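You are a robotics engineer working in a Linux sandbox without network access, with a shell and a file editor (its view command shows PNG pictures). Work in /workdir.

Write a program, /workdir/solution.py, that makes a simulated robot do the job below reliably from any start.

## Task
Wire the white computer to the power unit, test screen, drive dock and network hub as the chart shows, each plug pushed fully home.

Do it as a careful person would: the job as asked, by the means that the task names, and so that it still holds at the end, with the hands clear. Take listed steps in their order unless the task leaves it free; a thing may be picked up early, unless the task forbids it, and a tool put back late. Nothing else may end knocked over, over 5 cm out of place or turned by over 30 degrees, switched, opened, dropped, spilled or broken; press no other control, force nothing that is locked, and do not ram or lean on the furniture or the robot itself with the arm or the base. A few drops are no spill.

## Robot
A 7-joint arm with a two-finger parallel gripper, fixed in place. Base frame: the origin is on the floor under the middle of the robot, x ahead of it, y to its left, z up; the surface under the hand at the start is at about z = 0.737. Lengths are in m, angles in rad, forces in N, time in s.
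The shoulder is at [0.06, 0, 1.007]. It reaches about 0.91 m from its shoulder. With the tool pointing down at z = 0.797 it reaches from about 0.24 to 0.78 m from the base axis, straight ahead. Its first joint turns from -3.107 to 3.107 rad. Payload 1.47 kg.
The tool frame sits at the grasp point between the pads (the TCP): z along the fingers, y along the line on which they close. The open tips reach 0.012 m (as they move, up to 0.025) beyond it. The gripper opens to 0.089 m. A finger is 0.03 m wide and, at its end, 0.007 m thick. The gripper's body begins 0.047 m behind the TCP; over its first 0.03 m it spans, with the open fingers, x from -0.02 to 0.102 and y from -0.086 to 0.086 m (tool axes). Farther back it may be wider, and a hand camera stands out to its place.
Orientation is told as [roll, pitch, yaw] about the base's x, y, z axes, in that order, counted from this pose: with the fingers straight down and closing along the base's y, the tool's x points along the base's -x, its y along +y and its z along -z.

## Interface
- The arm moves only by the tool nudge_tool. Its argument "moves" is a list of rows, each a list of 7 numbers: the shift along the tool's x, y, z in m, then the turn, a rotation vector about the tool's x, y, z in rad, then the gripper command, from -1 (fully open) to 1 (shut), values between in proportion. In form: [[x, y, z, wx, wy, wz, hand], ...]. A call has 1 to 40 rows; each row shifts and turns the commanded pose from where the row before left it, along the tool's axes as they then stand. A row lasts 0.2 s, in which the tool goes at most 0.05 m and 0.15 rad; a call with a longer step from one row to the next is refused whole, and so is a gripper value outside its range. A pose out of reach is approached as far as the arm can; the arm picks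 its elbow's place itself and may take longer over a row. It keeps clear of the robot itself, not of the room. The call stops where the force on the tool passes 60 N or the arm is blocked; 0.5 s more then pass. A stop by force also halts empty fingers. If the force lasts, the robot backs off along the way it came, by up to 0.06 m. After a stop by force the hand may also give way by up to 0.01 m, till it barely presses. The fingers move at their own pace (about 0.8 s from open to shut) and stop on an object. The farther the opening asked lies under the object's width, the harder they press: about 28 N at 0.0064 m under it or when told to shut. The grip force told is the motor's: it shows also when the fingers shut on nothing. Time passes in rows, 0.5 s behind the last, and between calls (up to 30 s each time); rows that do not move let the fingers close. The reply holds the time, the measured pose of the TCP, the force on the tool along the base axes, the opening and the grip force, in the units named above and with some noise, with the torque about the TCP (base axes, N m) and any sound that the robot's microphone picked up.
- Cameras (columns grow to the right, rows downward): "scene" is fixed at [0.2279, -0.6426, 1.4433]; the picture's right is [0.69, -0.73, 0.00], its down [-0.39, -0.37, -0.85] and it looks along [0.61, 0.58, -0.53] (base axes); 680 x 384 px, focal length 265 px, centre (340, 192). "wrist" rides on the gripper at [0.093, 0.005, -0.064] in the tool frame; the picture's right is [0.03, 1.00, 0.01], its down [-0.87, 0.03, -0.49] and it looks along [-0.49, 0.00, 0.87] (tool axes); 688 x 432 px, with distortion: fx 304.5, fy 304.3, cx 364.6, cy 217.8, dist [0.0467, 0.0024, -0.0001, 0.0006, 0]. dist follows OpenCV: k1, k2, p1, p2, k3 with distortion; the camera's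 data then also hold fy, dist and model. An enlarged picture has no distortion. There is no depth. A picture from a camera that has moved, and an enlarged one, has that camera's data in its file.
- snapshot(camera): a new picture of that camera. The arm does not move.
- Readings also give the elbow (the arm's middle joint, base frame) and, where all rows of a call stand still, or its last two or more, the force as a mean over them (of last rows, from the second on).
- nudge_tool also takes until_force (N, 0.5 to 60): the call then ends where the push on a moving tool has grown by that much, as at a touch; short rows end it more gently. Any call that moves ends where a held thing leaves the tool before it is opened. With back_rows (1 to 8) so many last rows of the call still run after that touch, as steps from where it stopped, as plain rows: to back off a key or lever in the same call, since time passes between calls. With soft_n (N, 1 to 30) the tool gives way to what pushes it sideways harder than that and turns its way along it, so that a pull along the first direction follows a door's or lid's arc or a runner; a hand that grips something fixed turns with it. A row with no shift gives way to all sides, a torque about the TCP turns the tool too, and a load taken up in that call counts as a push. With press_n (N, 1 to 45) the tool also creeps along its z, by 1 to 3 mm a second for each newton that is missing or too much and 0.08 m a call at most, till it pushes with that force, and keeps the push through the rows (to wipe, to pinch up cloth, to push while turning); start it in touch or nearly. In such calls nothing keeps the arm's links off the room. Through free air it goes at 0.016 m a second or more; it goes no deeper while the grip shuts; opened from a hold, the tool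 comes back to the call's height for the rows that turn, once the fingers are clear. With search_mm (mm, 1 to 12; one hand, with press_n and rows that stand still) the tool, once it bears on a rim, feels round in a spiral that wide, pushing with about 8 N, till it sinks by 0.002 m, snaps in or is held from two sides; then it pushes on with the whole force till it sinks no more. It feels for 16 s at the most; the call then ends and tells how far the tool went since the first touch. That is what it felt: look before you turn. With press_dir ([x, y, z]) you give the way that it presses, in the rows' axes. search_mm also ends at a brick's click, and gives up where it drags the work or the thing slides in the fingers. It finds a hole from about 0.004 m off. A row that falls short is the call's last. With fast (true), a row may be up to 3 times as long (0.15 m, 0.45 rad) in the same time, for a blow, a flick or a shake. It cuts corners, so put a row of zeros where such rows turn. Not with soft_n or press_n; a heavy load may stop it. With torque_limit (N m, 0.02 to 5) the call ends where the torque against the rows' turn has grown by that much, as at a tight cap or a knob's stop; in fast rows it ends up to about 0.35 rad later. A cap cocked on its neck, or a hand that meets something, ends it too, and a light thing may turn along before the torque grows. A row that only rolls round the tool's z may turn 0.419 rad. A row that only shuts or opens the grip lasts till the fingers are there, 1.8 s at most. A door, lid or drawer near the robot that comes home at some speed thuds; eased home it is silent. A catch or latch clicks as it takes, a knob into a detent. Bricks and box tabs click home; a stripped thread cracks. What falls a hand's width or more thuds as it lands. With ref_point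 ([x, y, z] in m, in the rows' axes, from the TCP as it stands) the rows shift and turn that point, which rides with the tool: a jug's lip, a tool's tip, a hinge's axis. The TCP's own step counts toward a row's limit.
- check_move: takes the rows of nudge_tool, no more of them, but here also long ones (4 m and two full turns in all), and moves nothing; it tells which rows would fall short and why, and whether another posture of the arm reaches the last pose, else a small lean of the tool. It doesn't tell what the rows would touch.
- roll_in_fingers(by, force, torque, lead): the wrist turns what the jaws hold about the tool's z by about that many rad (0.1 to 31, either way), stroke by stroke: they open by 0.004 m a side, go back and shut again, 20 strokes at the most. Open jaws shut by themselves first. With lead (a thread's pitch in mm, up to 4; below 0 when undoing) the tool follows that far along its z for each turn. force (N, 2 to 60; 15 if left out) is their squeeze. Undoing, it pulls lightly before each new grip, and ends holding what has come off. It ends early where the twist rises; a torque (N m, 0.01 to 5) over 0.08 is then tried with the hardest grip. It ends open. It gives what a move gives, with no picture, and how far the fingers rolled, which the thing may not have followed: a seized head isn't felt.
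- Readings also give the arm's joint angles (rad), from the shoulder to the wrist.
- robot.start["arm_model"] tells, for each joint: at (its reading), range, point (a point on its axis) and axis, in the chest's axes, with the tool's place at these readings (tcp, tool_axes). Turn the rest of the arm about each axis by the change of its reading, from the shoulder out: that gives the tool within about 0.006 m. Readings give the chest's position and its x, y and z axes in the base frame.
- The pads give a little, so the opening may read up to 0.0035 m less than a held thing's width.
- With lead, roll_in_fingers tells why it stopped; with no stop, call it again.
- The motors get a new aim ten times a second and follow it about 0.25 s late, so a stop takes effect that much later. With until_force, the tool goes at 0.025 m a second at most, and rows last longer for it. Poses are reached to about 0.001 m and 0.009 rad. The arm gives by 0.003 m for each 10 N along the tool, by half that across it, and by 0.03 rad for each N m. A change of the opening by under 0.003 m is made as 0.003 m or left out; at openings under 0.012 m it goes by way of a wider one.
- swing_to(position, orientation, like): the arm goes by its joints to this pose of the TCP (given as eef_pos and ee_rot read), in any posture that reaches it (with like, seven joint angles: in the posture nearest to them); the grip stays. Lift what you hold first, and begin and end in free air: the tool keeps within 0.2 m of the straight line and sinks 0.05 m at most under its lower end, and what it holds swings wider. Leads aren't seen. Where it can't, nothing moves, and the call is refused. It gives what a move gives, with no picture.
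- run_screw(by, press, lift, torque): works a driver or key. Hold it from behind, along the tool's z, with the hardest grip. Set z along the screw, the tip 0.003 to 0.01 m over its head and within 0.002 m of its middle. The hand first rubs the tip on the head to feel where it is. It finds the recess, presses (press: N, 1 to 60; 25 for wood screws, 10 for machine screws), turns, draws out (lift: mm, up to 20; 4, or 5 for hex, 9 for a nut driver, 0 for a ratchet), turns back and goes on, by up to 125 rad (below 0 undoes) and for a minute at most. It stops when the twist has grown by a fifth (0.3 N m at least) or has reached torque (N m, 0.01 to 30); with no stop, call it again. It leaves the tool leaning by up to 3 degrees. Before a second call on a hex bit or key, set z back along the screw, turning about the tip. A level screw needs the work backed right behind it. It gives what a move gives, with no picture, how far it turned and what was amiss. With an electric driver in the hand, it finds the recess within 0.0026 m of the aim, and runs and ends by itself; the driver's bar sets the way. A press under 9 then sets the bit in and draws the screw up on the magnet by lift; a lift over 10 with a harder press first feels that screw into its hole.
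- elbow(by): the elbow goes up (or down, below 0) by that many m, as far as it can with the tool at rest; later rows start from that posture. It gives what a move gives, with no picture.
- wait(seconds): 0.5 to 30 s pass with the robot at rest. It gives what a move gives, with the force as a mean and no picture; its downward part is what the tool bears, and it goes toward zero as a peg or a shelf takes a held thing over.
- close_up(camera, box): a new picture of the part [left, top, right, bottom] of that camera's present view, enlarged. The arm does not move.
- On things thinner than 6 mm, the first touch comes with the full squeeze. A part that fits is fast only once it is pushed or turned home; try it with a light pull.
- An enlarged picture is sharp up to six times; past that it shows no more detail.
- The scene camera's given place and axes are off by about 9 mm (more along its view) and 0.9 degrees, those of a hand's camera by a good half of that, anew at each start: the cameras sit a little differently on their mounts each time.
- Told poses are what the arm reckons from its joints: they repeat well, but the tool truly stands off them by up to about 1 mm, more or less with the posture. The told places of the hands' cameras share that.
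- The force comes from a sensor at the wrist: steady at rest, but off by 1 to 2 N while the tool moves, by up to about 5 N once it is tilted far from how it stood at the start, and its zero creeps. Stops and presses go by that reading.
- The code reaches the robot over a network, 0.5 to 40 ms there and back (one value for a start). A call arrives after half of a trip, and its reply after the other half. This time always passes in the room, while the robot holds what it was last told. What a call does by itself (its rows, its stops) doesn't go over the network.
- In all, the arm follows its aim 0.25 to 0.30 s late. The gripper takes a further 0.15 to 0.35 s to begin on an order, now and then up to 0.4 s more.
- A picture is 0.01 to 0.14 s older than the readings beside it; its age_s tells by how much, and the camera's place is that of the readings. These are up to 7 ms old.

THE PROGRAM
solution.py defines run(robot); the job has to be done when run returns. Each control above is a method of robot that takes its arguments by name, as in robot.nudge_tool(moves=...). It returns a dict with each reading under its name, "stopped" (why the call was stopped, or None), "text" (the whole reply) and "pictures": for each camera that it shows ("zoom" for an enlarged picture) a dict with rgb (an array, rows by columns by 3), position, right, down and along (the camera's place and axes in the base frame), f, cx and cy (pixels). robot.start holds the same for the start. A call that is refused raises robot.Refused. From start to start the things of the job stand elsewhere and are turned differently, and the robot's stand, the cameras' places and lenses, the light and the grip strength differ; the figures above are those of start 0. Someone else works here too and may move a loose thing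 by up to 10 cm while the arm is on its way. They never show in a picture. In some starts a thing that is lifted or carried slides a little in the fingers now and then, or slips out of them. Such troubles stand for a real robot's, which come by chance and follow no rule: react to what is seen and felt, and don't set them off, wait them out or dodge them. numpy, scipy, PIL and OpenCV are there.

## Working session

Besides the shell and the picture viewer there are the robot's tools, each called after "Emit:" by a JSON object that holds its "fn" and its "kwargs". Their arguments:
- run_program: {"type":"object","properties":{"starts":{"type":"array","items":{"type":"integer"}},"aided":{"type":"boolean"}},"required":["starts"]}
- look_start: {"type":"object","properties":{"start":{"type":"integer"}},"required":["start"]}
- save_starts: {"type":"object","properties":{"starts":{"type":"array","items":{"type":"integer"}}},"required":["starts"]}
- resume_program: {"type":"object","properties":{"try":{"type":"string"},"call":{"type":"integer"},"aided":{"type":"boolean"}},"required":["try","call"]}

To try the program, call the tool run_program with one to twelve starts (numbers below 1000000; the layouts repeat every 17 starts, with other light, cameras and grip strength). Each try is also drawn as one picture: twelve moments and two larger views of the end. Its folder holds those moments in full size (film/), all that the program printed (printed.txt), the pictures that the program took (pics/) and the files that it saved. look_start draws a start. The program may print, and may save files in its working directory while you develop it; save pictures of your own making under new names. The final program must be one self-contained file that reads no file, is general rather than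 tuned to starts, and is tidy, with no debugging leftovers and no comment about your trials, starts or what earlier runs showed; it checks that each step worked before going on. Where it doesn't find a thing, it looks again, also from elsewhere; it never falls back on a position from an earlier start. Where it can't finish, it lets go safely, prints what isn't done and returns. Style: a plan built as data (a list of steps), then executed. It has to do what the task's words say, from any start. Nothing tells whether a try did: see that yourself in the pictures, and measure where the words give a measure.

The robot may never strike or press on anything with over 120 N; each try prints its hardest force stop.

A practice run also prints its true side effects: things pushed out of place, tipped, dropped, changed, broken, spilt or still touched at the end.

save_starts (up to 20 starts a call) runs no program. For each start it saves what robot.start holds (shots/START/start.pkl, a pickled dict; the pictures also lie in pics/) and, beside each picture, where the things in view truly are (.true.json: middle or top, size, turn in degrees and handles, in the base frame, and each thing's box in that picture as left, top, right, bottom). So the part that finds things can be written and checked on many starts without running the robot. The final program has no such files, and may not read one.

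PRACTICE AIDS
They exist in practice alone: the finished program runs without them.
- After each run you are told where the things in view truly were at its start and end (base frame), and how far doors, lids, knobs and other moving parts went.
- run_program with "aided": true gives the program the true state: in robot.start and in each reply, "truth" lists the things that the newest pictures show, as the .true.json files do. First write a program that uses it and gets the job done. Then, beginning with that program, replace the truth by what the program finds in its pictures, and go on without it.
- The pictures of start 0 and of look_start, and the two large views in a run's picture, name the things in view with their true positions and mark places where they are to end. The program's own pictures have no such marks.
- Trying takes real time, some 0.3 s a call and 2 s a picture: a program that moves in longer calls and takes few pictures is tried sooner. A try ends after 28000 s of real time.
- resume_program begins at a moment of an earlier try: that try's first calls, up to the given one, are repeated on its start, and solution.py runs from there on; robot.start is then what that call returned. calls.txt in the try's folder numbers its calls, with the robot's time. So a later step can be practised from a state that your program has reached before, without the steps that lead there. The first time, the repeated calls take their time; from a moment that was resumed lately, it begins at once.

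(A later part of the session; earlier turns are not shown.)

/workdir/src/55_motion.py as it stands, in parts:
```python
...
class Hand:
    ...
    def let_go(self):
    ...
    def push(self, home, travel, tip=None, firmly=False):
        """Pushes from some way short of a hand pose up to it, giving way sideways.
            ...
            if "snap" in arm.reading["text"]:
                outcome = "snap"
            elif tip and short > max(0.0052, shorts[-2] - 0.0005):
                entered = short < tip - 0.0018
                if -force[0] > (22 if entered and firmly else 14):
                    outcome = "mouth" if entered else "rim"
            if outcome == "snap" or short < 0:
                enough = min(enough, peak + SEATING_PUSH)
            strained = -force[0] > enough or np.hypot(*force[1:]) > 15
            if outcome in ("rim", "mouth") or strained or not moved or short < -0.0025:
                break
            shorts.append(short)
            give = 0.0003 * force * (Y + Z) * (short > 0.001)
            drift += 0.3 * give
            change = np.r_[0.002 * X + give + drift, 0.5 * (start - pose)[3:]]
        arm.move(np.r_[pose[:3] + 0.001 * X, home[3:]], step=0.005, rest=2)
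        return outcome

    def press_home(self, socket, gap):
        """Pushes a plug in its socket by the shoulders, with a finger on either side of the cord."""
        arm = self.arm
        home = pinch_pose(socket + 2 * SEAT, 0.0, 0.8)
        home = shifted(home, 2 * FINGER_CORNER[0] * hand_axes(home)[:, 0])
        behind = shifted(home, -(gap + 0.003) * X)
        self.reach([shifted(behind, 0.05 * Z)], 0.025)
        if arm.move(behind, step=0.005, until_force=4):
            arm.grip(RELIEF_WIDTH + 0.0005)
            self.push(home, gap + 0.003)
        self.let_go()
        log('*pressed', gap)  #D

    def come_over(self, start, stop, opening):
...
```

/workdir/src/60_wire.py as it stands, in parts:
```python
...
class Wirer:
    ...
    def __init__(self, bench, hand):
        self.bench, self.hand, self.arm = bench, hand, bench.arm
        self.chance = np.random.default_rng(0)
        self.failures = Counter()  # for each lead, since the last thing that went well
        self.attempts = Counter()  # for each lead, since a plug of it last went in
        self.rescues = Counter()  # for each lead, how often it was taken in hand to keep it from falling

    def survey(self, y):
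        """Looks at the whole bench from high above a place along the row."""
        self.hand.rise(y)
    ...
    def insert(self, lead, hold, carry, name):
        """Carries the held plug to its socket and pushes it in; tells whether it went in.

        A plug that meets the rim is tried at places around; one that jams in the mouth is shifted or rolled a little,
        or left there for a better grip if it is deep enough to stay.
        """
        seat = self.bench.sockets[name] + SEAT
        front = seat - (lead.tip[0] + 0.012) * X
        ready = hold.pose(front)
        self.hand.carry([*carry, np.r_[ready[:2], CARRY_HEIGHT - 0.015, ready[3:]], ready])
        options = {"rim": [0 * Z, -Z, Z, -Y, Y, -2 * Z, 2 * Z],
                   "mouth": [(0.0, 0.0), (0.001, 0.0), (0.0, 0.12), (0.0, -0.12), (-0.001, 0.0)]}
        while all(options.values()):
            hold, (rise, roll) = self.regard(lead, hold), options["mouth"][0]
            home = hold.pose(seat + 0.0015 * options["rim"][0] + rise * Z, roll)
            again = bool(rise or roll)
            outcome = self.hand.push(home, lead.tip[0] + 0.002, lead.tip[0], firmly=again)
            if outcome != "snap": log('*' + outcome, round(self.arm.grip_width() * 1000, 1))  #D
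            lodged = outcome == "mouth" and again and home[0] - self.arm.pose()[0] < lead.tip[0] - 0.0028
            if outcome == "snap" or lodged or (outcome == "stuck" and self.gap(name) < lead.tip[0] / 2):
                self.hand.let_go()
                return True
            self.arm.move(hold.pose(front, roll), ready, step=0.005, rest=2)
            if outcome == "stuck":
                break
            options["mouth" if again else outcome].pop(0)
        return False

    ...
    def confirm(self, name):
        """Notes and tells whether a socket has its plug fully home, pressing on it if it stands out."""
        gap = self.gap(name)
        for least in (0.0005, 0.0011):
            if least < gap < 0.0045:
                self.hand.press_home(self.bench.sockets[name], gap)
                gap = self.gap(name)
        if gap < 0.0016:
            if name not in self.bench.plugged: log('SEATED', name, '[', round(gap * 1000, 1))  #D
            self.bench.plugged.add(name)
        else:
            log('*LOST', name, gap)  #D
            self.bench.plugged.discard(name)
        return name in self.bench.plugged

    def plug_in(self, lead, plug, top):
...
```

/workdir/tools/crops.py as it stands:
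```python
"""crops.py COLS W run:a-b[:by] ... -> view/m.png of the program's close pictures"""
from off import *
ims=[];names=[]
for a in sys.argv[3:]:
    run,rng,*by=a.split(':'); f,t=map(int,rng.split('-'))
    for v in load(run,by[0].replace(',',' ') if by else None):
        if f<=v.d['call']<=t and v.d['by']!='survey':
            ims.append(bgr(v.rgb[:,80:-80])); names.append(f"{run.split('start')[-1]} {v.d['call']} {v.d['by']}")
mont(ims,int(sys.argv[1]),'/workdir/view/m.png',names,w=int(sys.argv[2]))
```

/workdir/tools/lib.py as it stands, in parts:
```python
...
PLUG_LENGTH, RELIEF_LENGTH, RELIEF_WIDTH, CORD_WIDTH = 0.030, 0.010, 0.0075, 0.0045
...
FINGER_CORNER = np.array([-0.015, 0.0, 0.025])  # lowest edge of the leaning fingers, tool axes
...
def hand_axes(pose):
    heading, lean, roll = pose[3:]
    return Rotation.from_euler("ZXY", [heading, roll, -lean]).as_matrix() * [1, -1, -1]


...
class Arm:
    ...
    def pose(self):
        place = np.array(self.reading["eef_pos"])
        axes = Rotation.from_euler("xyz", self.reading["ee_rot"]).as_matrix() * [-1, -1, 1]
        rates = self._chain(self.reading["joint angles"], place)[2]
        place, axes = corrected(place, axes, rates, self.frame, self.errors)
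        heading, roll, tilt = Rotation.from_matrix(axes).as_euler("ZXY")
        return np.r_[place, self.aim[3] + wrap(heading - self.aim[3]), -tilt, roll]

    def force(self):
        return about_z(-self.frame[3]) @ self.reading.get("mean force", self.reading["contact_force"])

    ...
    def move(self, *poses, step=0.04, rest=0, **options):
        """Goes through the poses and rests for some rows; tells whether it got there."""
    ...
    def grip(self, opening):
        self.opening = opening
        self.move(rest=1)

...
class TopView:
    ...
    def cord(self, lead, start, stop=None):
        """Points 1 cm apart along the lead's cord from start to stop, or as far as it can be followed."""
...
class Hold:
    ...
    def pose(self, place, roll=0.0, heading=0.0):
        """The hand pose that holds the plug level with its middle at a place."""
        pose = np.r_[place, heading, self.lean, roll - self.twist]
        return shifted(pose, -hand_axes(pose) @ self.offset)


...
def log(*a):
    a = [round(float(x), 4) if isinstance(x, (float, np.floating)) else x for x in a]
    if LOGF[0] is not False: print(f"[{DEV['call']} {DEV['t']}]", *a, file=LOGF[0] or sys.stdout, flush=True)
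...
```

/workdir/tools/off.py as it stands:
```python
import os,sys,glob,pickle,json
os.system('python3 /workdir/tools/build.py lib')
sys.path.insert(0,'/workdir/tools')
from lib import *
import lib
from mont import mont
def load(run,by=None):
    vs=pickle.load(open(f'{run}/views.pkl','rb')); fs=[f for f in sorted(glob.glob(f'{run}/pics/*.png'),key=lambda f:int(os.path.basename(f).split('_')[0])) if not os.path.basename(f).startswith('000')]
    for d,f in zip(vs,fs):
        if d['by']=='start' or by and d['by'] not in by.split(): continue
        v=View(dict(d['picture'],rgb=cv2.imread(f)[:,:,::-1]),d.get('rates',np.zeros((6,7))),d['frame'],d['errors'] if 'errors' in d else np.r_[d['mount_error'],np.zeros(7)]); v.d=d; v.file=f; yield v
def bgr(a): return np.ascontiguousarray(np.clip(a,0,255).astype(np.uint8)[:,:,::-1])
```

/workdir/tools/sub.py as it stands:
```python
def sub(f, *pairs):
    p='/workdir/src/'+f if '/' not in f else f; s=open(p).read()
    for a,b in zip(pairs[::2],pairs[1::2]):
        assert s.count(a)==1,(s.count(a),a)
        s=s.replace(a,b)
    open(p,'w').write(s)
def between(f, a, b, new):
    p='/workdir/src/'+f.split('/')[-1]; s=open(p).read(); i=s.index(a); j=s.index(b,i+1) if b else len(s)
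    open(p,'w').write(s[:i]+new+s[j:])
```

```bash
cd /workdir && grep -h 'blocked' runs/061_start11909/log.txt | sed 's/.*STOP//' | cut -c1-200; for a in "11909 95 140" "11909 432 450" "11903 85 146"; do set -- $a; tools/lg runs/061_start$1 $2 $3 | grep -v 'fit_roll\|inspect\|loose' | sed -E 's/(push [^]]*\]) (\[[^]]*\]) \[[^]]*\]/\1\2/; s/^[0-9]+ push//; s/(regard [^]]*\]) \[[^]]*\]/\1/; s/hover \[[^]]*\]/hover/' | tr '\n' ';'; echo; done; grep -c blocked runs/0[3-6]*/log.txt | grep -v ':0' | tr '\n' ' '; grep '^\[11[89] .*mv' runs/061_start11909/log.txt | cut -c1-90;  tools/py tools/crops.py 6 215 runs/061_start11909:95-140 runs/061_start11909:432-450 runs/061_start11903:90-146
```

```text
 stopped in row 3: the arm was blocked (hand on something outside); the 
95 regard [. -.1 .] .8367 ; [-7.7 -. -.1][-1.5 -.3 -.1]; [-6.9 .4 -.4][-4.1 -.6 .6]; [-6.4 .3 -.4][-5.4 .1 -.3]; [-5.4 .9 -.1][-8.3 -.4 2.3]; [-4.9 1. .][-10.4 -1.2 2.]; [-4.8 1.1 .1][-12.6 -.9 1.3]; [-4.5 .9 .1][-14.1 -.6 .5]; [-3.9 .6 .2][-16.7 -1. .4]; [-3.5 .5 .3][-19.3 -1. 1.1]; [-2.9 .6 .5][-20.7 -.9 .5]; [-2.5 .7 .9][-23.2 -.9 .]; [-2.5 .5 1.][-25.8 -.8 -.2]; [-.9 .5 1.2][-27.2 -.3 -.2]; [-.8 .4 1.3][-28.6 .1 -1.6]; [-.8 .3 1.3][-31.4 .3 -2.2]; [-.8 .4 1.3][-35.2 -1.3 -.7]; [-.8 .4 1.3][-38.1 -1.1 -1.2]; [-.8 .3 1.2][-40.3 -.6 -1.6]; [-.8 .3 1.2][-43. -.3 -2.1]; [-.8 .3 1.2][-46.8 -1.5 -.4]; [-.8 .3 1.2][-49.6 -1.3 -.9]; [-.7 .4 1.3][-51.9 -.5 -1.2]; [-.9 .3 1.1][-53.2 .6 -.9];120 *stuck 12.0;121 gap computer 19 V [-2.1 .2 .] -.0064 .9747 ;124 gap computer 19 V [-1.7 .4 -.] -.0158 1.0 ; [-1.6 .4 -.3][-2.1 -.2 -.1]; [-1.4 .6 -.2][-5.7 -.9 -.4]; [-1.2 .5 -.7][-8.6 -1. .4]; [-1. .5 -1.2][-10.6 -1.5 .4]; [-1.2 .2 -1.9][-13. -1.3 -.2]; [-.6 -.9 -3.3][-15.9 -2. .]; [.2 -1.3 -3.][-17.6 -2.3 -.1];138 *pressed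 .0017;139 gap computer 19 V [-.3 -1.5 -.] .0694 .9857 ;139 SEATED computer 19 V [.3;
432 gap computer 19 V [-1. -1.6 -.] .0611 1.0 ; [-.7 .7 .5][-1.5 .1 .3]; [-.5 .9 .4][-4.2 -.4 .8]; [-.3 1.3 -.4][-7.4 -1. 1.]; [-.3 .8 -1.1][-10.3 -1.3 .8] snap; [-.1 1.2 -1.3][-13.6 -1.9 1.4]; [-.1 1.4 -1.8][-17.1 -2.8 2.4]; [-. 1.6 -2.2][-20.3 -3.7 2.7]; [.6 1.3 -3.1][-23.4 -4.6 3.4]; [.7 1. -3.4][-26.8 -5.5 4.4]; [.1 1.9 -2.5][-4.4 -2.1 3.5];449 *pressed .001;450 gap computer 19 V [. -.2 -.] -.0136 .9104 ;
85 hover 1.0;87 closed .012;88 regard [-.2 -.5 .] .9583 ;97 regard [-.1 -.3 .] .9896 ; [-7.8 .6 -.1][-1.2 -.3 .2]; [-7.7 .6 -.][-5.1 -1.4 .6]; [-7.6 1.2 .2][-8.9 -2.6 1.1]; [-7.5 1.2 .3][-11. -2.4 1.2]; [-7.3 1.1 .2][-14.3 -2.3 .4];104 *mouth 12.0;106 regard [.2 -.5 .] .9688 ; [-8.4 .3 -.1][-.1 . -.]; [-6.8 .4 -.1][-2.5 . .1]; [-6.5 .5 .1][-7.1 -2.6 1.]; [-6.6 .5 -.2][-9.4 -2.5 .8]; [-6.4 .5 -.][-12.8 -3.3 .5]; [-3.6 -.1 .4][-9.8 -.2 -.2]; [-3.2 -. .4][-12.4 -.6 -.]; [-2.6 -.3 .6][-14.2 -.9 .3]; [-2. -.4 1.8][-15.6 -.6 1.]; [-1.8 -.4 1.9][-19. -1.2 1.6]; [-1.8 -.5 2.][-20. .1 .3]; [-.9 -.6 2.1][-22.5 -.2 -.2]; [1.2 -.6 2.4][-21.8 1.8 -.9]; [2.2 -.6 2.3][-22.6 2.3 -.9]; [3.3 -.8 2.8][-22.5 3.6 -1.4];123 *stuck 12.0;124 gap power 19 V [-3.5 -1.2 .] .0057 .9211 ;127 gap power 19 V [-2.7 -1.3 -.] .0144 1.0 ; [-2.5 .9 .2][-2. -.1 -.1]; [-2.4 1.9 .1][-5.6 -1.3 .]; [-2.3 2. -.][-8.1 -1.6 .5]; [-2.2 2.2 -.][-11.6 -2.8 .1]; [-2.2 2.2 -.2][-13.2 -2. -.2]; [-2.1 2.2 -.2][-17.2 -2.6 .3]; [1.7 -1.2 -.4][-15. -1.9 .] snap; [1.8 -1.2 -.5][-17.2 -2.5 .4]; [1.8 -1.2 -.4][-19.4 -2.8 .7]; [1.8 -.7 -.4][-22.9 -3. 1.]; [1.5 -.5 .1][-25.6 -3.5 .7];145 *pressed .0027;146 gap power 19 V [.9 -.8 -.] -.0075 .9851 ;146 SEATED power 19 V [-.9;
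runs/035_start5101/log.txt:1 runs/051_start10207/log.txt:1 runs/061_start11909/log.txt:1 [118 159.0]    mv push [-0.0274  0.0922  0.0655 -0.0022  0.7984  0.0026] err [-35.2  14.  
[119 160.6]    mv push [-0.0276  0.0921  0.0653  0.0006  0.8024  0.0033] err [-37.4  14.7 
```

View /workdir/view/m.png

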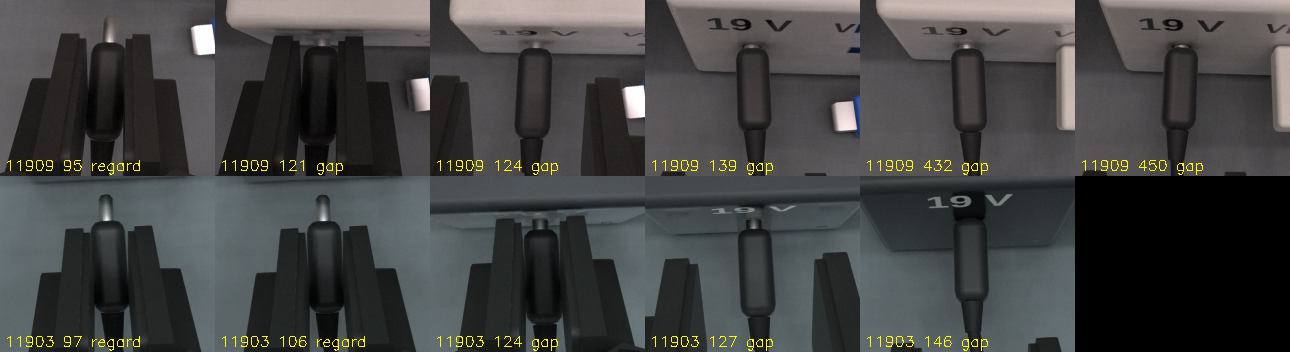

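```bash
cd /workdir && python3 - <<'E'
import glob,re
n=0
for d in sorted(glob.glob('runs/03[5-9]_start*')+glob.glob('runs/0[4-6]*_start*')):
    try: L=open(d+'/log.txt').read().splitlines()
    except: continue
    s=0;seated=0
    for l in L:
        if ' mv ' in l and 'snap' in l:
            s+=1
            if 'mv push' not in l: print('other',d,l[:30])
        if '] hover' in l: 
            if s: print('extra',d,l[:12])
            s=0
        if 'SEATED' in l:
            n+=1
            if s!=1: print(d,s,l)
            s=0
    if s: print('late',d)
print(n)
E
tools/py - <<'E'
from sub import *
sub('src/55_motion.py',
'''            strained = -force[0] > enough or np.hypot(*force[1:]) > 15
            if outcome in ("rim", "mouth") or strained or not moved or short < -0.0025:
                break
''',
'''            strained = -force[0] > enough or np.hypot(*force[1:]) > 15
            blocked = not moved and "left the tool" not in str(arm.reading["stopped"])
            beyond = short < -0.0025 or pose[0] + hand_axes(pose)[0] @ abs(FINGER_CORNER) > 0.0005
            if outcome in ("rim", "mouth") or strained or blocked or beyond:
                break
''',
'''        """Pushes a plug in its socket by the shoulders, with a finger on either side of the cord."""
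''',
'''        """Pushes a plug by its shoulders, with a finger on either side of the cord; tells whether it snapped."""
''',
'''        if arm.move(behind, step=0.005, until_force=4):
            arm.grip(RELIEF_WIDTH + 0.0005)
            self.push(home, gap + 0.003)
        self.let_go()
        log('*pressed', gap)  #D
''',
'''        snapped = False
        if arm.move(behind, step=0.005, until_force=4):
            arm.grip(RELIEF_WIDTH + 0.0005)
            snapped = self.push(home, gap + 0.003) == "snap"
        self.let_go()
        log('*pressed', gap, snapped)  #D
        return snapped
''')
sub('src/60_wire.py',
'''to keep it from falling

''',
'''to keep it from falling
        self.snapped = set()  # the sockets in which a plug was heard to snap home

''',
'''            lodged = outcome''',
'''            if outcome == "snap":
                self.snapped.add(name)
            lodged = outcome''',
'''pressing on it if it stands out."""''','''pressing on one that stands out or did not snap."""''',
'''            if least < gap < 0.0045:
                self.hand.press_home(self.bench.sockets[name], gap)
''',
'''            if gap < 0.0045 and (gap > least or name not in self.snapped):
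                if self.hand.press_home(self.bench.sockets[name], max(gap, 0.001)):
                    self.snapped.add(name)
''',
'''            self.bench.plugged.discard(name)
''',
'''            self.bench.plugged.discard(name)
            self.snapped.discard(name)
''')
E
python3 tools/build.py final; python3 tools/lint.py | grep -v 'nodoc\|big'; python3 tools/build.py dev
```

```text
other runs/035_start5111 [338 486.6]    mv grip [-0.028
runs/061_start11909 0 [139 188.3] SEATED computer 19 V [ 0.3
late runs/061_start11909
456
1470 lines
unused ['_', '__init__']
1575 lines
```

Emit:
{"fn": "run_program", "kwargs": {"starts": [11909,13600,13602,13603,13605,13607,13609,13610,13612,13616]}}

```text
start 11909: the program ran to its end; ended at 660 s after 473 calls; force stops 0; side effects: none; picture: runs/062_start11909/film.png
truly, at the start (base frame, m): black lead middle [0.467, 0.205, 0.747]; black plug middle [0.506, 0.397, 0.748], turned -18.0 degrees; black plug middle [0.471, 0.006, 0.748], turned -175.0 degrees; yellow lead middle [0.451, 0.015, 0.745]; yellow plug middle [0.514, 0.196, 0.749], turned -4.0 degrees; yellow plug middle [0.412, -0.176, 0.749], turned 176.0 degrees; white lead middle [0.57, 0.235, 0.745]; white plug middle [0.562, 0.396, 0.748], turned 2.0 degrees; white plug middle [0.541, 0.086, 0.748], turned 147.0 degrees; blue lead middle [0.58, -0.003, 0.745]; blue plug middle [0.646, 0.135, 0.747], turned -8.0 degrees; blue plug middle [0.474, -0.109, 0.747], turned 135.0 degrees
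truly, at the end (base frame, m): black lead middle [0.603, 0.327, 0.759]; black plug middle [0.717, 0.413, 0.778], turned -104.0 degrees; black plug middle [0.661, 0.191, 0.777], turned -102.0 degrees; yellow lead middle [0.509, -0.06, 0.763]; yellow plug middle [0.619, 0.012, 0.779], turned -104.0 degrees; yellow plug middle [0.568, -0.194, 0.778], turned -104.0 degrees; white lead middle [0.591, 0.249, 0.767]; white plug middle [0.688, 0.296, 0.778], turned -103.0 degrees; white plug middle [0.651, 0.149, 0.778], turned -104.0 degrees; blue lead middle [0.541, 0.024, 0.764]; blue plug middle [0.629, 0.058, 0.778], turned -104.0 degrees; blue plug middle [0.596, -0.075, 0.778], turned -104.0 degrees
All eight plugs are home.

start 13600: the program ran to its end; ended at 662 s after 472 calls; force stops 0; side effects: none; picture: runs/062_start13600/film.png
truly, at the start (base frame, m): black lead middle [0.476, 0.214, 0.74]; black plug middle [0.588, 0.364, 0.743], turned -45.0 degrees; black plug middle [0.443, 0.024, 0.743], turned -175.0 degrees; yellow lead middle [0.597, 0.096, 0.74]; yellow plug middle [0.648, 0.279, 0.744], turned -29.0 degrees; yellow plug middle [0.569, -0.098, 0.743], turned 166.0 degrees; white lead middle [0.621, 0.245, 0.74]; white plug middle [0.61, 0.409, 0.742], turned 4.0 degrees; white plug middle [0.634, 0.081, 0.742], turned -175.0 degrees; blue lead middle [0.577, 0.086, 0.74]; blue plug middle [0.561, 0.239, 0.742], turned 24.0 degrees; blue plug middle [0.509, -0.043, 0.742], turned 125.0 degrees
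truly, at the end (base frame, m): black lead middle [0.623, 0.376, 0.754]; black plug middle [0.73, 0.463, 0.773], turned -101.0 degrees; black plug middle [0.686, 0.239, 0.773], turned -102.0 degrees; yellow lead middle [0.545, -0.017, 0.757]; yellow plug middle [0.651, 0.058, 0.773], turned -101.0 degrees; yellow plug middle [0.61, -0.15, 0.773], turned -102.0 degrees; white lead middle [0.617, 0.274, 0.754]; white plug middle [0.707, 0.345, 0.773], turned -101.0 degrees; white plug middle [0.677, 0.196, 0.773], turned -101.0 degrees; blue lead middle [0.567, 0.059, 0.76]; blue plug middle [0.658, 0.104, 0.773], turned -101.0 degrees; blue plug middle [0.632, -0.03, 0.773], turned -101.0 degrees
All eight plugs are home.

start 13602: the program ran to its end; ended at 633 s after 445 calls; force stops 0; side effects: none; picture: runs/062_start13602/film.png
truly, at the start (base frame, m): black lead middle [0.403, 0.33, 0.739]; black plug middle [0.377, 0.523, 0.741], turned -15.0 degrees; black plug middle [0.485, 0.157, 0.741], turned -134.0 degrees; yellow lead middle [0.383, 0.193, 0.739]; yellow plug middle [0.447, 0.374, 0.748], turned -29.0 degrees; yellow plug middle [0.363, -0.001, 0.742], turned -180.0 degrees; white lead middle [0.456, 0.499, 0.738]; white plug middle [0.544, 0.596, 0.741], turned -76.0 degrees; white plug middle [0.477, 0.352, 0.741], turned -142.0 degrees; blue lead middle [0.536, 0.155, 0.738]; blue plug middle [0.555, 0.309, 0.74], turned 3.0 degrees; blue plug middle [0.459, 0.028, 0.74], turned 128.0 degrees; cream top shell middle [0.46, -0.352, 0.74], turned -67.0 degrees; blue circuit board middle [0.602, -0.273, 0.756], turned -119.0 degrees; rib rest middle [0.601, -0.275, 0.74], turned -119.0 degrees
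truly, at the end (base frame, m): black lead middle [0.514, 0.457, 0.752]; black plug middle [0.604, 0.572, 0.771], turned -92.0 degrees; black plug middle [0.597, 0.344, 0.771], turned -92.0 degrees; yellow lead middle [0.498, 0.063, 0.758]; yellow plug middle [0.593, 0.16, 0.771], turned -92.0 degrees; yellow plug middle [0.586, -0.053, 0.771], turned -92.0 degrees; white lead middle [0.518, 0.391, 0.761]; white plug middle [0.6, 0.452, 0.771], turned -92.0 degrees; white plug middle [0.595, 0.3, 0.771], turned -92.0 degrees; blue lead middle [0.51, 0.149, 0.76]; blue plug middle [0.592, 0.206, 0.772], turned -92.0 degrees; blue plug middle [0.588, 0.07, 0.771], turned -92.0 degrees
All eight plugs are home.

start 13603: the program ran to its end; ended at 4135 s after 2678 calls; force stops 0; side effects: none; picture: runs/062_start13603/film.png
truly, at the start (base frame, m): black lead middle [0.551, 0.273, 0.739]; black plug middle [0.463, 0.441, 0.742], turned 55.0 degrees; black plug middle [0.551, 0.083, 0.742], turned 162.0 degrees; yellow lead middle [0.504, 0.177, 0.739]; yellow plug middle [0.464, 0.36, 0.742], turned 31.0 degrees; yellow plug middle [0.435, 0.016, 0.742], turned 130.0 degrees; white lead middle [0.514, 0.428, 0.74]; white plug middle [0.495, 0.589, 0.741], turned 11.0 degrees; white plug middle [0.522, 0.265, 0.742], turned 176.0 degrees; blue lead middle [0.611, 0.143, 0.739]; blue plug middle [0.586, 0.3, 0.741], turned 10.0 degrees; blue plug middle [0.604, -0.012, 0.741], turned 167.0 degrees
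truly, at the end (base frame, m): black lead middle [0.529, 0.24, 0.744]; black plug middle [0.498, 0.429, 0.744], turned -173.0 degrees; black plug middle [0.569, 0.066, 0.744], turned 32.0 degrees; yellow lead middle [0.53, 0.05, 0.753]; yellow plug middle [0.627, 0.147, 0.771], turned -91.0 degrees; yellow plug middle [0.616, -0.065, 0.771], turned -93.0 degrees; white lead middle [0.513, 0.433, 0.742]; white plug middle [0.504, 0.594, 0.741], turned 18.0 degrees; white plug middle [0.476, 0.277, 0.743], turned 156.0 degrees; blue lead middle [0.546, 0.142, 0.756]; blue plug middle [0.627, 0.193, 0.771], turned -92.0 degrees; blue plug middle [0.62, 0.058, 0.771], turned -93.0 degrees
Not done: plug in the black power lead; plug in the white video lead

start 13605: the program ran to its end; ended at 555 s after 403 calls; force stops 0; side effects: none; picture: runs/062_start13605/film.png
truly, at the start (base frame, m): black lead middle [0.381, 0.35, 0.742]; black plug middle [0.44, 0.531, 0.745], turned -32.0 degrees; black plug middle [0.392, 0.153, 0.745], turned -171.0 degrees; yellow lead middle [0.541, 0.231, 0.744]; yellow plug middle [0.54, 0.424, 0.746], turned -8.0 degrees; yellow plug middle [0.526, 0.043, 0.746], turned 159.0 degrees; white lead middle [0.495, 0.374, 0.742]; white plug middle [0.494, 0.537, 0.745], turned 8.0 degrees; white plug middle [0.456, 0.218, 0.745], turned 160.0 degrees; blue lead middle [0.58, 0.115, 0.742]; blue plug middle [0.545, 0.269, 0.744], turned 11.0 degrees; blue plug middle [0.622, -0.039, 0.744], turned -166.0 degrees
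truly, at the end (base frame, m): black lead middle [0.469, 0.496, 0.758]; black plug middle [0.539, 0.619, 0.775], turned -80.0 degrees; black plug middle [0.578, 0.394, 0.775], turned -80.0 degrees; yellow lead middle [0.538, 0.098, 0.759]; yellow plug middle [0.611, 0.213, 0.775], turned -80.0 degrees; yellow plug middle [0.647, 0.003, 0.775], turned -81.0 degrees; white lead middle [0.492, 0.416, 0.758]; white plug middle [0.559, 0.501, 0.775], turned -80.0 degrees; white plug middle [0.585, 0.351, 0.775], turned -80.0 degrees; blue lead middle [0.532, 0.185, 0.762]; blue plug middle [0.601, 0.259, 0.775], turned -81.0 degrees; blue plug middle [0.624, 0.124, 0.775], turned -81.0 degrees
All eight plugs are home.

start 13607: the program ran to its end; ended at 658 s after 465 calls; force stops 0; side effects: none; picture: runs/062_start13607/film.png
truly, at the start (base frame, m): black lead middle [0.468, 0.377, 0.75]; black plug middle [0.405, 0.561, 0.753], turned 36.0 degrees; black plug middle [0.454, 0.183, 0.753], turned 168.0 degrees; yellow lead middle [0.555, 0.205, 0.752]; yellow plug middle [0.606, 0.386, 0.753], turned 5.0 degrees; yellow plug middle [0.431, 0.061, 0.753], turned 140.0 degrees; white lead middle [0.549, 0.33, 0.75]; white plug middle [0.494, 0.485, 0.752], turned 20.0 degrees; white plug middle [0.606, 0.176, 0.752], turned -160.0 degrees; blue lead middle [0.593, 0.136, 0.75]; blue plug middle [0.586, 0.295, 0.753], turned -2.0 degrees; blue plug middle [0.611, -0.023, 0.752], turned -173.0 degrees
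truly, at the end (base frame, m): black lead middle [0.534, 0.424, 0.764]; black plug middle [0.614, 0.541, 0.783], turned -85.0 degrees; black plug middle [0.634, 0.314, 0.783], turned -85.0 degrees; yellow lead middle [0.57, 0.024, 0.767]; yellow plug middle [0.651, 0.13, 0.783], turned -85.0 degrees; yellow plug middle [0.67, -0.082, 0.783], turned -83.0 degrees; white lead middle [0.55, 0.343, 0.767]; white plug middle [0.624, 0.421, 0.783], turned -85.0 degrees; white plug middle [0.637, 0.27, 0.783], turned -85.0 degrees; blue lead middle [0.571, 0.108, 0.769]; blue plug middle [0.645, 0.176, 0.783], turned -85.0 degrees; blue plug middle [0.657, 0.04, 0.782], turned -84.0 degrees
All eight plugs are home.

start 13609: the program ran to its end; ended at 582 s after 416 calls; force stops 0; side effects: none; picture: runs/062_start13609/film.png
truly, at the start (base frame, m): black lead middle [0.464, 0.205, 0.747]; black plug middle [0.507, 0.393, 0.748], turned -24.0 degrees; black plug middle [0.47, 0.007, 0.748], turned -176.0 degrees; yellow lead middle [0.451, 0.016, 0.745]; yellow plug middle [0.514, 0.196, 0.749], turned -4.0 degrees; yellow plug middle [0.411, -0.176, 0.749], turned 175.0 degrees; white lead middle [0.566, 0.228, 0.745]; white plug middle [0.563, 0.389, 0.748], turned -3.0 degrees; white plug middle [0.54, 0.078, 0.748], turned 150.0 degrees; blue lead middle [0.593, -0.006, 0.745]; blue plug middle [0.642, 0.135, 0.747], turned 2.0 degrees; blue plug middle [0.482, -0.1, 0.747], turned 125.0 degrees
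truly, at the end (base frame, m): black lead middle [0.603, 0.327, 0.761]; black plug middle [0.717, 0.413, 0.778], turned -104.0 degrees; black plug middle [0.662, 0.192, 0.779], turned -104.0 degrees; yellow lead middle [0.509, -0.06, 0.762]; yellow plug middle [0.62, 0.012, 0.778], turned -104.0 degrees; yellow plug middle [0.568, -0.194, 0.778], turned -104.0 degrees; white lead middle [0.591, 0.249, 0.769]; white plug middle [0.688, 0.296, 0.779], turned -103.0 degrees; white plug middle [0.651, 0.149, 0.778], turned -104.0 degrees; blue lead middle [0.541, 0.024, 0.764]; blue plug middle [0.629, 0.057, 0.778], turned -104.0 degrees; blue plug middle [0.596, -0.074, 0.778], turned -104.0 degrees
All eight plugs are home.

start 13610: the program ran to its end; ended at 648 s after 441 calls; force stops 0; side effects: none; picture: runs/062_start13610/film.png
truly, at the start (base frame, m): black lead middle [0.419, 0.415, 0.736]; black plug middle [0.369, 0.606, 0.739], turned 16.0 degrees; black plug middle [0.412, 0.224, 0.739], turned 162.0 degrees; yellow lead middle [0.489, 0.255, 0.736]; yellow plug middle [0.593, 0.408, 0.739], turned -55.0 degrees; yellow plug middle [0.429, 0.07, 0.739], turned 163.0 degrees; white lead middle [0.47, 0.38, 0.736]; white plug middle [0.483, 0.544, 0.738], turned -3.0 degrees; white plug middle [0.461, 0.215, 0.738], turned 180.0 degrees; blue lead middle [0.503, 0.102, 0.736]; blue plug middle [0.565, 0.247, 0.738], turned -22.0 degrees; blue plug middle [0.5, -0.04, 0.738], turned -143.0 degrees; cream top shell middle [0.45, -0.327, 0.738], turned -76.0 degrees; blue circuit board middle [0.627, -0.228, 0.754], turned -102.0 degrees; rib rest middle [0.626, -0.231, 0.738], turned -102.0 degrees
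truly, at the end (base frame, m): black lead middle [0.508, 0.496, 0.752]; black plug middle [0.6, 0.602, 0.769], turned -92.0 degrees; black plug middle [0.594, 0.375, 0.769], turned -92.0 degrees; yellow lead middle [0.496, 0.092, 0.755]; yellow plug middle [0.591, 0.19, 0.769], turned -92.0 degrees; yellow plug middle [0.585, -0.022, 0.769], turned -92.0 degrees; white lead middle [0.512, 0.415, 0.759]; white plug middle [0.597, 0.483, 0.769], turned -92.0 degrees; white plug middle [0.593, 0.331, 0.769], turned -92.0 degrees; blue lead middle [0.51, 0.178, 0.758]; blue plug middle [0.59, 0.237, 0.769], turned -92.0 degrees; blue plug middle [0.586, 0.1, 0.769], turned -91.0 degrees
All eight plugs are home.

start 13612: the program ran to its end; ended at 566 s after 408 calls; force stops 0; side effects: none; picture: runs/062_start13612/film.png
truly, at the start (base frame, m): black lead middle [0.384, 0.294, 0.74]; black plug middle [0.401, 0.485, 0.743], turned -21.0 degrees; black plug middle [0.396, 0.097, 0.743], turned 179.0 degrees; yellow lead middle [0.389, 0.231, 0.744]; yellow plug middle [0.414, 0.41, 0.744], turned -29.0 degrees; yellow plug middle [0.438, 0.044, 0.744], turned -162.0 degrees; white lead middle [0.501, 0.304, 0.74]; white plug middle [0.511, 0.467, 0.743], turned -8.0 degrees; white plug middle [0.513, 0.143, 0.743], turned -159.0 degrees; blue lead middle [0.473, 0.111, 0.74]; blue plug middle [0.46, 0.267, 0.742], turned -3.0 degrees; blue plug middle [0.504, -0.046, 0.742], turned -168.0 degrees; blue circuit board middle [0.618, -0.336, 0.757], turned -65.0 degrees; rib rest middle [0.619, -0.339, 0.742], turned -65.0 degrees; cream top shell middle [0.482, -0.4, 0.742], turned -87.0 degrees
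truly, at the end (base frame, m): black lead middle [0.518, 0.418, 0.758]; black plug middle [0.615, 0.521, 0.773], turned -93.0 degrees; black plug middle [0.6, 0.293, 0.774], turned -94.0 degrees; yellow lead middle [0.492, 0.016, 0.76]; yellow plug middle [0.591, 0.109, 0.773], turned -93.0 degrees; yellow plug middle [0.577, -0.103, 0.773], turned -94.0 degrees; white lead middle [0.522, 0.337, 0.756]; white plug middle [0.607, 0.401, 0.773], turned -94.0 degrees; white plug middle [0.597, 0.249, 0.773], turned -94.0 degrees; blue lead middle [0.507, 0.099, 0.762]; blue plug middle [0.591, 0.156, 0.774], turned -94.0 degrees; blue plug middle [0.583, 0.02, 0.773], turned -94.0 degrees
All eight plugs are home.

start 13616: the program ran to its end; ended at 595 s after 425 calls; force stops 0; side effects: none; picture: runs/062_start13616/film.png
truly, at the start (base frame, m): black lead middle [0.417, 0.362, 0.74]; black plug middle [0.28, 0.493, 0.741], turned 58.0 degrees; black plug middle [0.439, 0.192, 0.742], turned 156.0 degrees; yellow lead middle [0.455, 0.193, 0.739]; yellow plug middle [0.5, 0.37, 0.742], turned -15.0 degrees; yellow plug middle [0.435, 0.001, 0.742], turned 175.0 degrees; white lead middle [0.504, 0.391, 0.738]; white plug middle [0.48, 0.553, 0.741], turned 12.0 degrees; white plug middle [0.501, 0.228, 0.741], turned 173.0 degrees; blue lead middle [0.576, 0.141, 0.738]; blue plug middle [0.558, 0.299, 0.74], turned 3.0 degrees; blue plug middle [0.602, -0.016, 0.74], turned -170.0 degrees
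truly, at the end (base frame, m): black lead middle [0.419, 0.5, 0.755]; black plug middle [0.479, 0.628, 0.771], turned -74.0 degrees; black plug middle [0.538, 0.409, 0.771], turned -76.0 degrees; yellow lead middle [0.526, 0.118, 0.757]; yellow plug middle [0.587, 0.231, 0.771], turned -75.0 degrees; yellow plug middle [0.642, 0.026, 0.771], turned -76.0 degrees; white lead middle [0.449, 0.425, 0.757]; white plug middle [0.51, 0.513, 0.771], turned -75.0 degrees; white plug middle [0.549, 0.366, 0.771], turned -75.0 degrees; blue lead middle [0.511, 0.195, 0.757]; blue plug middle [0.573, 0.275, 0.771], turned -75.0 degrees; blue plug middle [0.608, 0.144, 0.771], turned -75.0 degrees
All eight plugs are home.
```

```bash
cd /workdir && tools/ss runs/062_*
```

```text
11909: @103 mouth 12.3; @142 pressed .0012 False; ok(34N/31); @285 drag blu 4; @453 pressed .001 False
13600: ok(34N/17); @179 slide whi; ok(33N/16); @384 roll -.8912; @385 turn over 1; ok
13602: @48 !!black the lead was caught or lost on the way; @283 drag blu 4; ok
13603: @58 rake bla; @60 STOP rake:row 17: force; @75 !!black the plug is no longer where it was; @89 !!black the plug is no longer where it was; @106 slide bla; @131 !!black the plug is no longer where it was; @145 !!black the plug is no longer where it was; @161 drag bla 14; @163 STOP close_on:row 11: force; @163 !!black the fingers met something on their way down; @181 !!black the plug is no longer where it was; @195 !!black the plug is no longer where it was; @212 slide bla; @237 !!black the plug is no longer where it was; @251 !!black the plug is no longer where it was; @268 rake bla; @27
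13605: ok
13607: @269 drag blu 4; ok(34N/16); @372 refused; @455 pressed .001 False
13609: @252 drag blu 4; ok
13610: @177 drag whi 6; @277 drag blu 3; ok
13612: ok(33N/17); ok
13616: @224 rake blu; @226 STOP rake:row 8: force; ok
062:11909 computer 19 V @123 -1.2 -0.014  | @143 -0.5 -0.031  | @436 -0.8 -0.026  | @454 -0.3 0.030 
062:13603 computer USB 2 @825 0.1 -0.003  | @1116 -1.2 -0.000  | @1135 -1.1 -0.053  | @1154 -0.6 0.000  | @1853 -1.7 -0.060  | @1869 -0.7 0.011  | @2569 -1.2 -0.000  | @2588 -1.1 -0.021 
062:13603 dock USB @889 -0.8 -0.001  | @907 -1.1 0.005  | @1177 -2.1 0.000  | @1196 -1.2 0.007  | @1214 -1.1 0.004  | @1891 -2.1 -0.035  | @1913 -1.5 -0.002  | @1931 -1.1 0.006  | @2611 -2.1 -0.013  | @2629 -1.2 -0.002  | @2649 -1.3 -0.004 
062:13603 hub B @973 -0.1 -0.002  | @1216 -1.9 -0.006  | @1234 -0.9 -0.002  | @1933 -2.0 -0.009  | @1951 -1.2 0.010  | @1969 -1.3 -0.038  | @2651 -2.5 -0.040  | @2669 -0.8 0.001 
062:13603 computer NET @1093 -0.7 0.000  | @1109 -0.3 0.002  | @1156 -1.4 0.010  | @1175 -1.1 0.003  | @1871 -1.3 0.024  | @1889 -1.0 0.015  | @2590 -1.5 0.029  | @2609 -1.0 -0.016 
062:13607 hub B @368 -0.2 -0.002  | @439 -0.7 -0.010  | @456 -0.1 0.027 
```

```bash
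cd /workdir; tools/lg runs/062_start13603 0 90 | cut -c1-220 | head -70
```

```text
4 row .7086 [.6512 .2431 .] -.06
7 row .7352 [.0004 -.0082 .] .02
8 coarse [-. .0126 -.0012] .9616
22 BA 25 [5, 2, 3, 5, 2, 4, 4] .0781 .4317
22 BA 25 [5, 2, 3, 5, 1, 5, 4] .0653 .278
22 BA 25 [5, 2, 3, 5, 1, 5, 4] .0735 .3342
22 frame [.64459, .23901, .73073, -.05046] mount [.00214, .00493, .00947, -.00214, .01493, .00084, 6e-05, .00017, .00088, -.00015, .00034, -.00254, -.00033] 
 [[-.06 -.01 .05 .05 .04 -.01 -.02 . -.03 -.01 -.]
 [.31 -.05 .47 .39 .2 -.07 -.16 .33 -.21 -.56 -.81]
24 chart Counter({('computer USB 2', 'hub B'): 62}) [-.0452 -.3033 50.]
28 loose [(1.15, ([-.086, -.159, -1.833])), (1.15, ([-.194, .193, 2.618]))]
32 inspect [-.1943 .1941 .006 2.5886 -.0001 -.] .5233 -.0005 
32 inspect [-.1949 .193 .0103 2.5888 -.0022 .0001] .9742 -.0007 
33 short row 16 (row 16: the arm is stretched; short by .041 m and .0 rad; no clear posture reaches the last pose from here; it does with the tool turned by [.314, -0
34 short row 16 (row 16: the arm is stretched; short by .041 m and .0 rad; no clear posture reaches the last pose from here; it does with the tool turned by [.314, -0
35 short row 16 (row 16: the arm is stretched; short by .041 m and .0 rad; no clear posture reaches the last pose from here; it does with the tool turned by [.314, -0
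36 short row 16 (row 16: the arm is stretched; short by .041 m and .0 rad; no clear posture reaches the last pose from here; it does with the tool turned by [.314, -0
37 short row 16 (row 16: the arm is stretched; short by .041 m and .0 rad; no clear posture reaches the last pose from here; it does with the tool turned by [.314, -0
38 short row 16 (row 16: the arm is stretched; short by .041 m and .0 rad; no clear posture reaches the last pose from here; it does with the tool turned by [.314, -0
39 short row 16 (row 16: the arm is stretched; short by .041 m and .0 rad; no clear posture reaches the last pose from here; it does with the tool turned by [.314, -0
40 short row 16 (row 16: the arm is stretched; short by .041 m and .0 rad; no clear posture reaches the last pose from here; it does with the tool turned by [.314, -0
41 short row 15, 16 (row 15: the arm is stretched; short by .005 m and .07 rad; no clear posture reaches the last pose from here)
42 short row 15, 16 (row 15: the arm is stretched; short by .005 m and .07 rad; no clear posture reaches the last pose from here)
43 short row 15, 16 (row 15: the arm is stretched; short by .005 m and .07 rad; no clear posture reaches the last pose from here)
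44 short row 15, 16 (row 15: the arm is stretched; short by .005 m and .07 rad; no clear posture reaches the last pose from here)
45 short row 15, 16 (row 15: the arm is stretched; short by .005 m and .07 rad; no clear posture reaches the last pose from here)
46 short row 15, 16 (row 15: the arm is stretched; short by .005 m and .07 rad; no clear posture reaches the last pose from here)
47 short row 15, 16 (row 15: the arm is stretched; short by .005 m and .07 rad; no clear posture reaches the last pose from here)
48 short row 15, 16 (row 15: the arm is stretched; short by .005 m and .07 rad; no clear posture reaches the last pose from here)
49 short row 16 (row 16: the arm is stretched; short by .041 m and .0 rad; no clear posture reaches the last pose from here; it does with the tool turned by [.314, -0
50 short row 16 (row 16: the arm is stretched; short by .041 m and .0 rad; no clear posture reaches the last pose from here; it does with the tool turned by [.314, -0
51 short row 16 (row 16: the arm is stretched; short by .041 m and .0 rad; no clear posture reaches the last pose from here; it does with the tool turned by [.314, -0
52 short row 16 (row 16: the arm is stretched; short by .041 m and .0 rad; no clear posture reaches the last pose from here; it does with the tool turned by [.314, -0
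53 short row 15, 16 (row 15: the arm is stretched; short by .005 m and .07 rad; no clear posture reaches the last pose from here)
54 short row 15, 16 (row 15: the arm is stretched; short by .005 m and .07 rad; no clear posture reaches the last pose from here)
55 short row 15, 16 (row 15: the arm is stretched; short by .005 m and .07 rad; no clear posture reaches the last pose from here)
56 short row 15, 16 (row 15: the arm is stretched; short by .005 m and .07 rad; no clear posture reaches the last pose from here)
56 *no grasp
58 *rake bla [-.19 .19 2.59] [-.01 .06] [1.02 .03]
68 loose [(1.13, ([-.086, -.161, -1.833])), (1.12, ([-.181, .201, 2.487]))]
72 inspect [-.182 .2017 .006 2.4415 .0021 -.] .5625 .0007 
72 inspect [-.1826 .202 .0104 2.4378 -.0049 .0001] .974 -.0007 
75 hover [.0042 . -. -.0054 -.0001 -.0001] 1.0
75 SETBACK black power lead the plug is no longer where it was
82 loose [(1.15, ([-.086, -.159, -1.833])), (1.13, ([-.182, .201, 2.487]))]
86 inspect [-.182 .2016 .006 2.4366 .0024 -.] .5855 .0007 
86 inspect [-.1827 .202 .0105 2.4372 -.003 .0001] 1.0 -.0007 
89 hover [.0046 -.0002 -. -.0046 -.0001 -.] 1.0
89 SETBACK black power lead the plug is no longer where it was
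```

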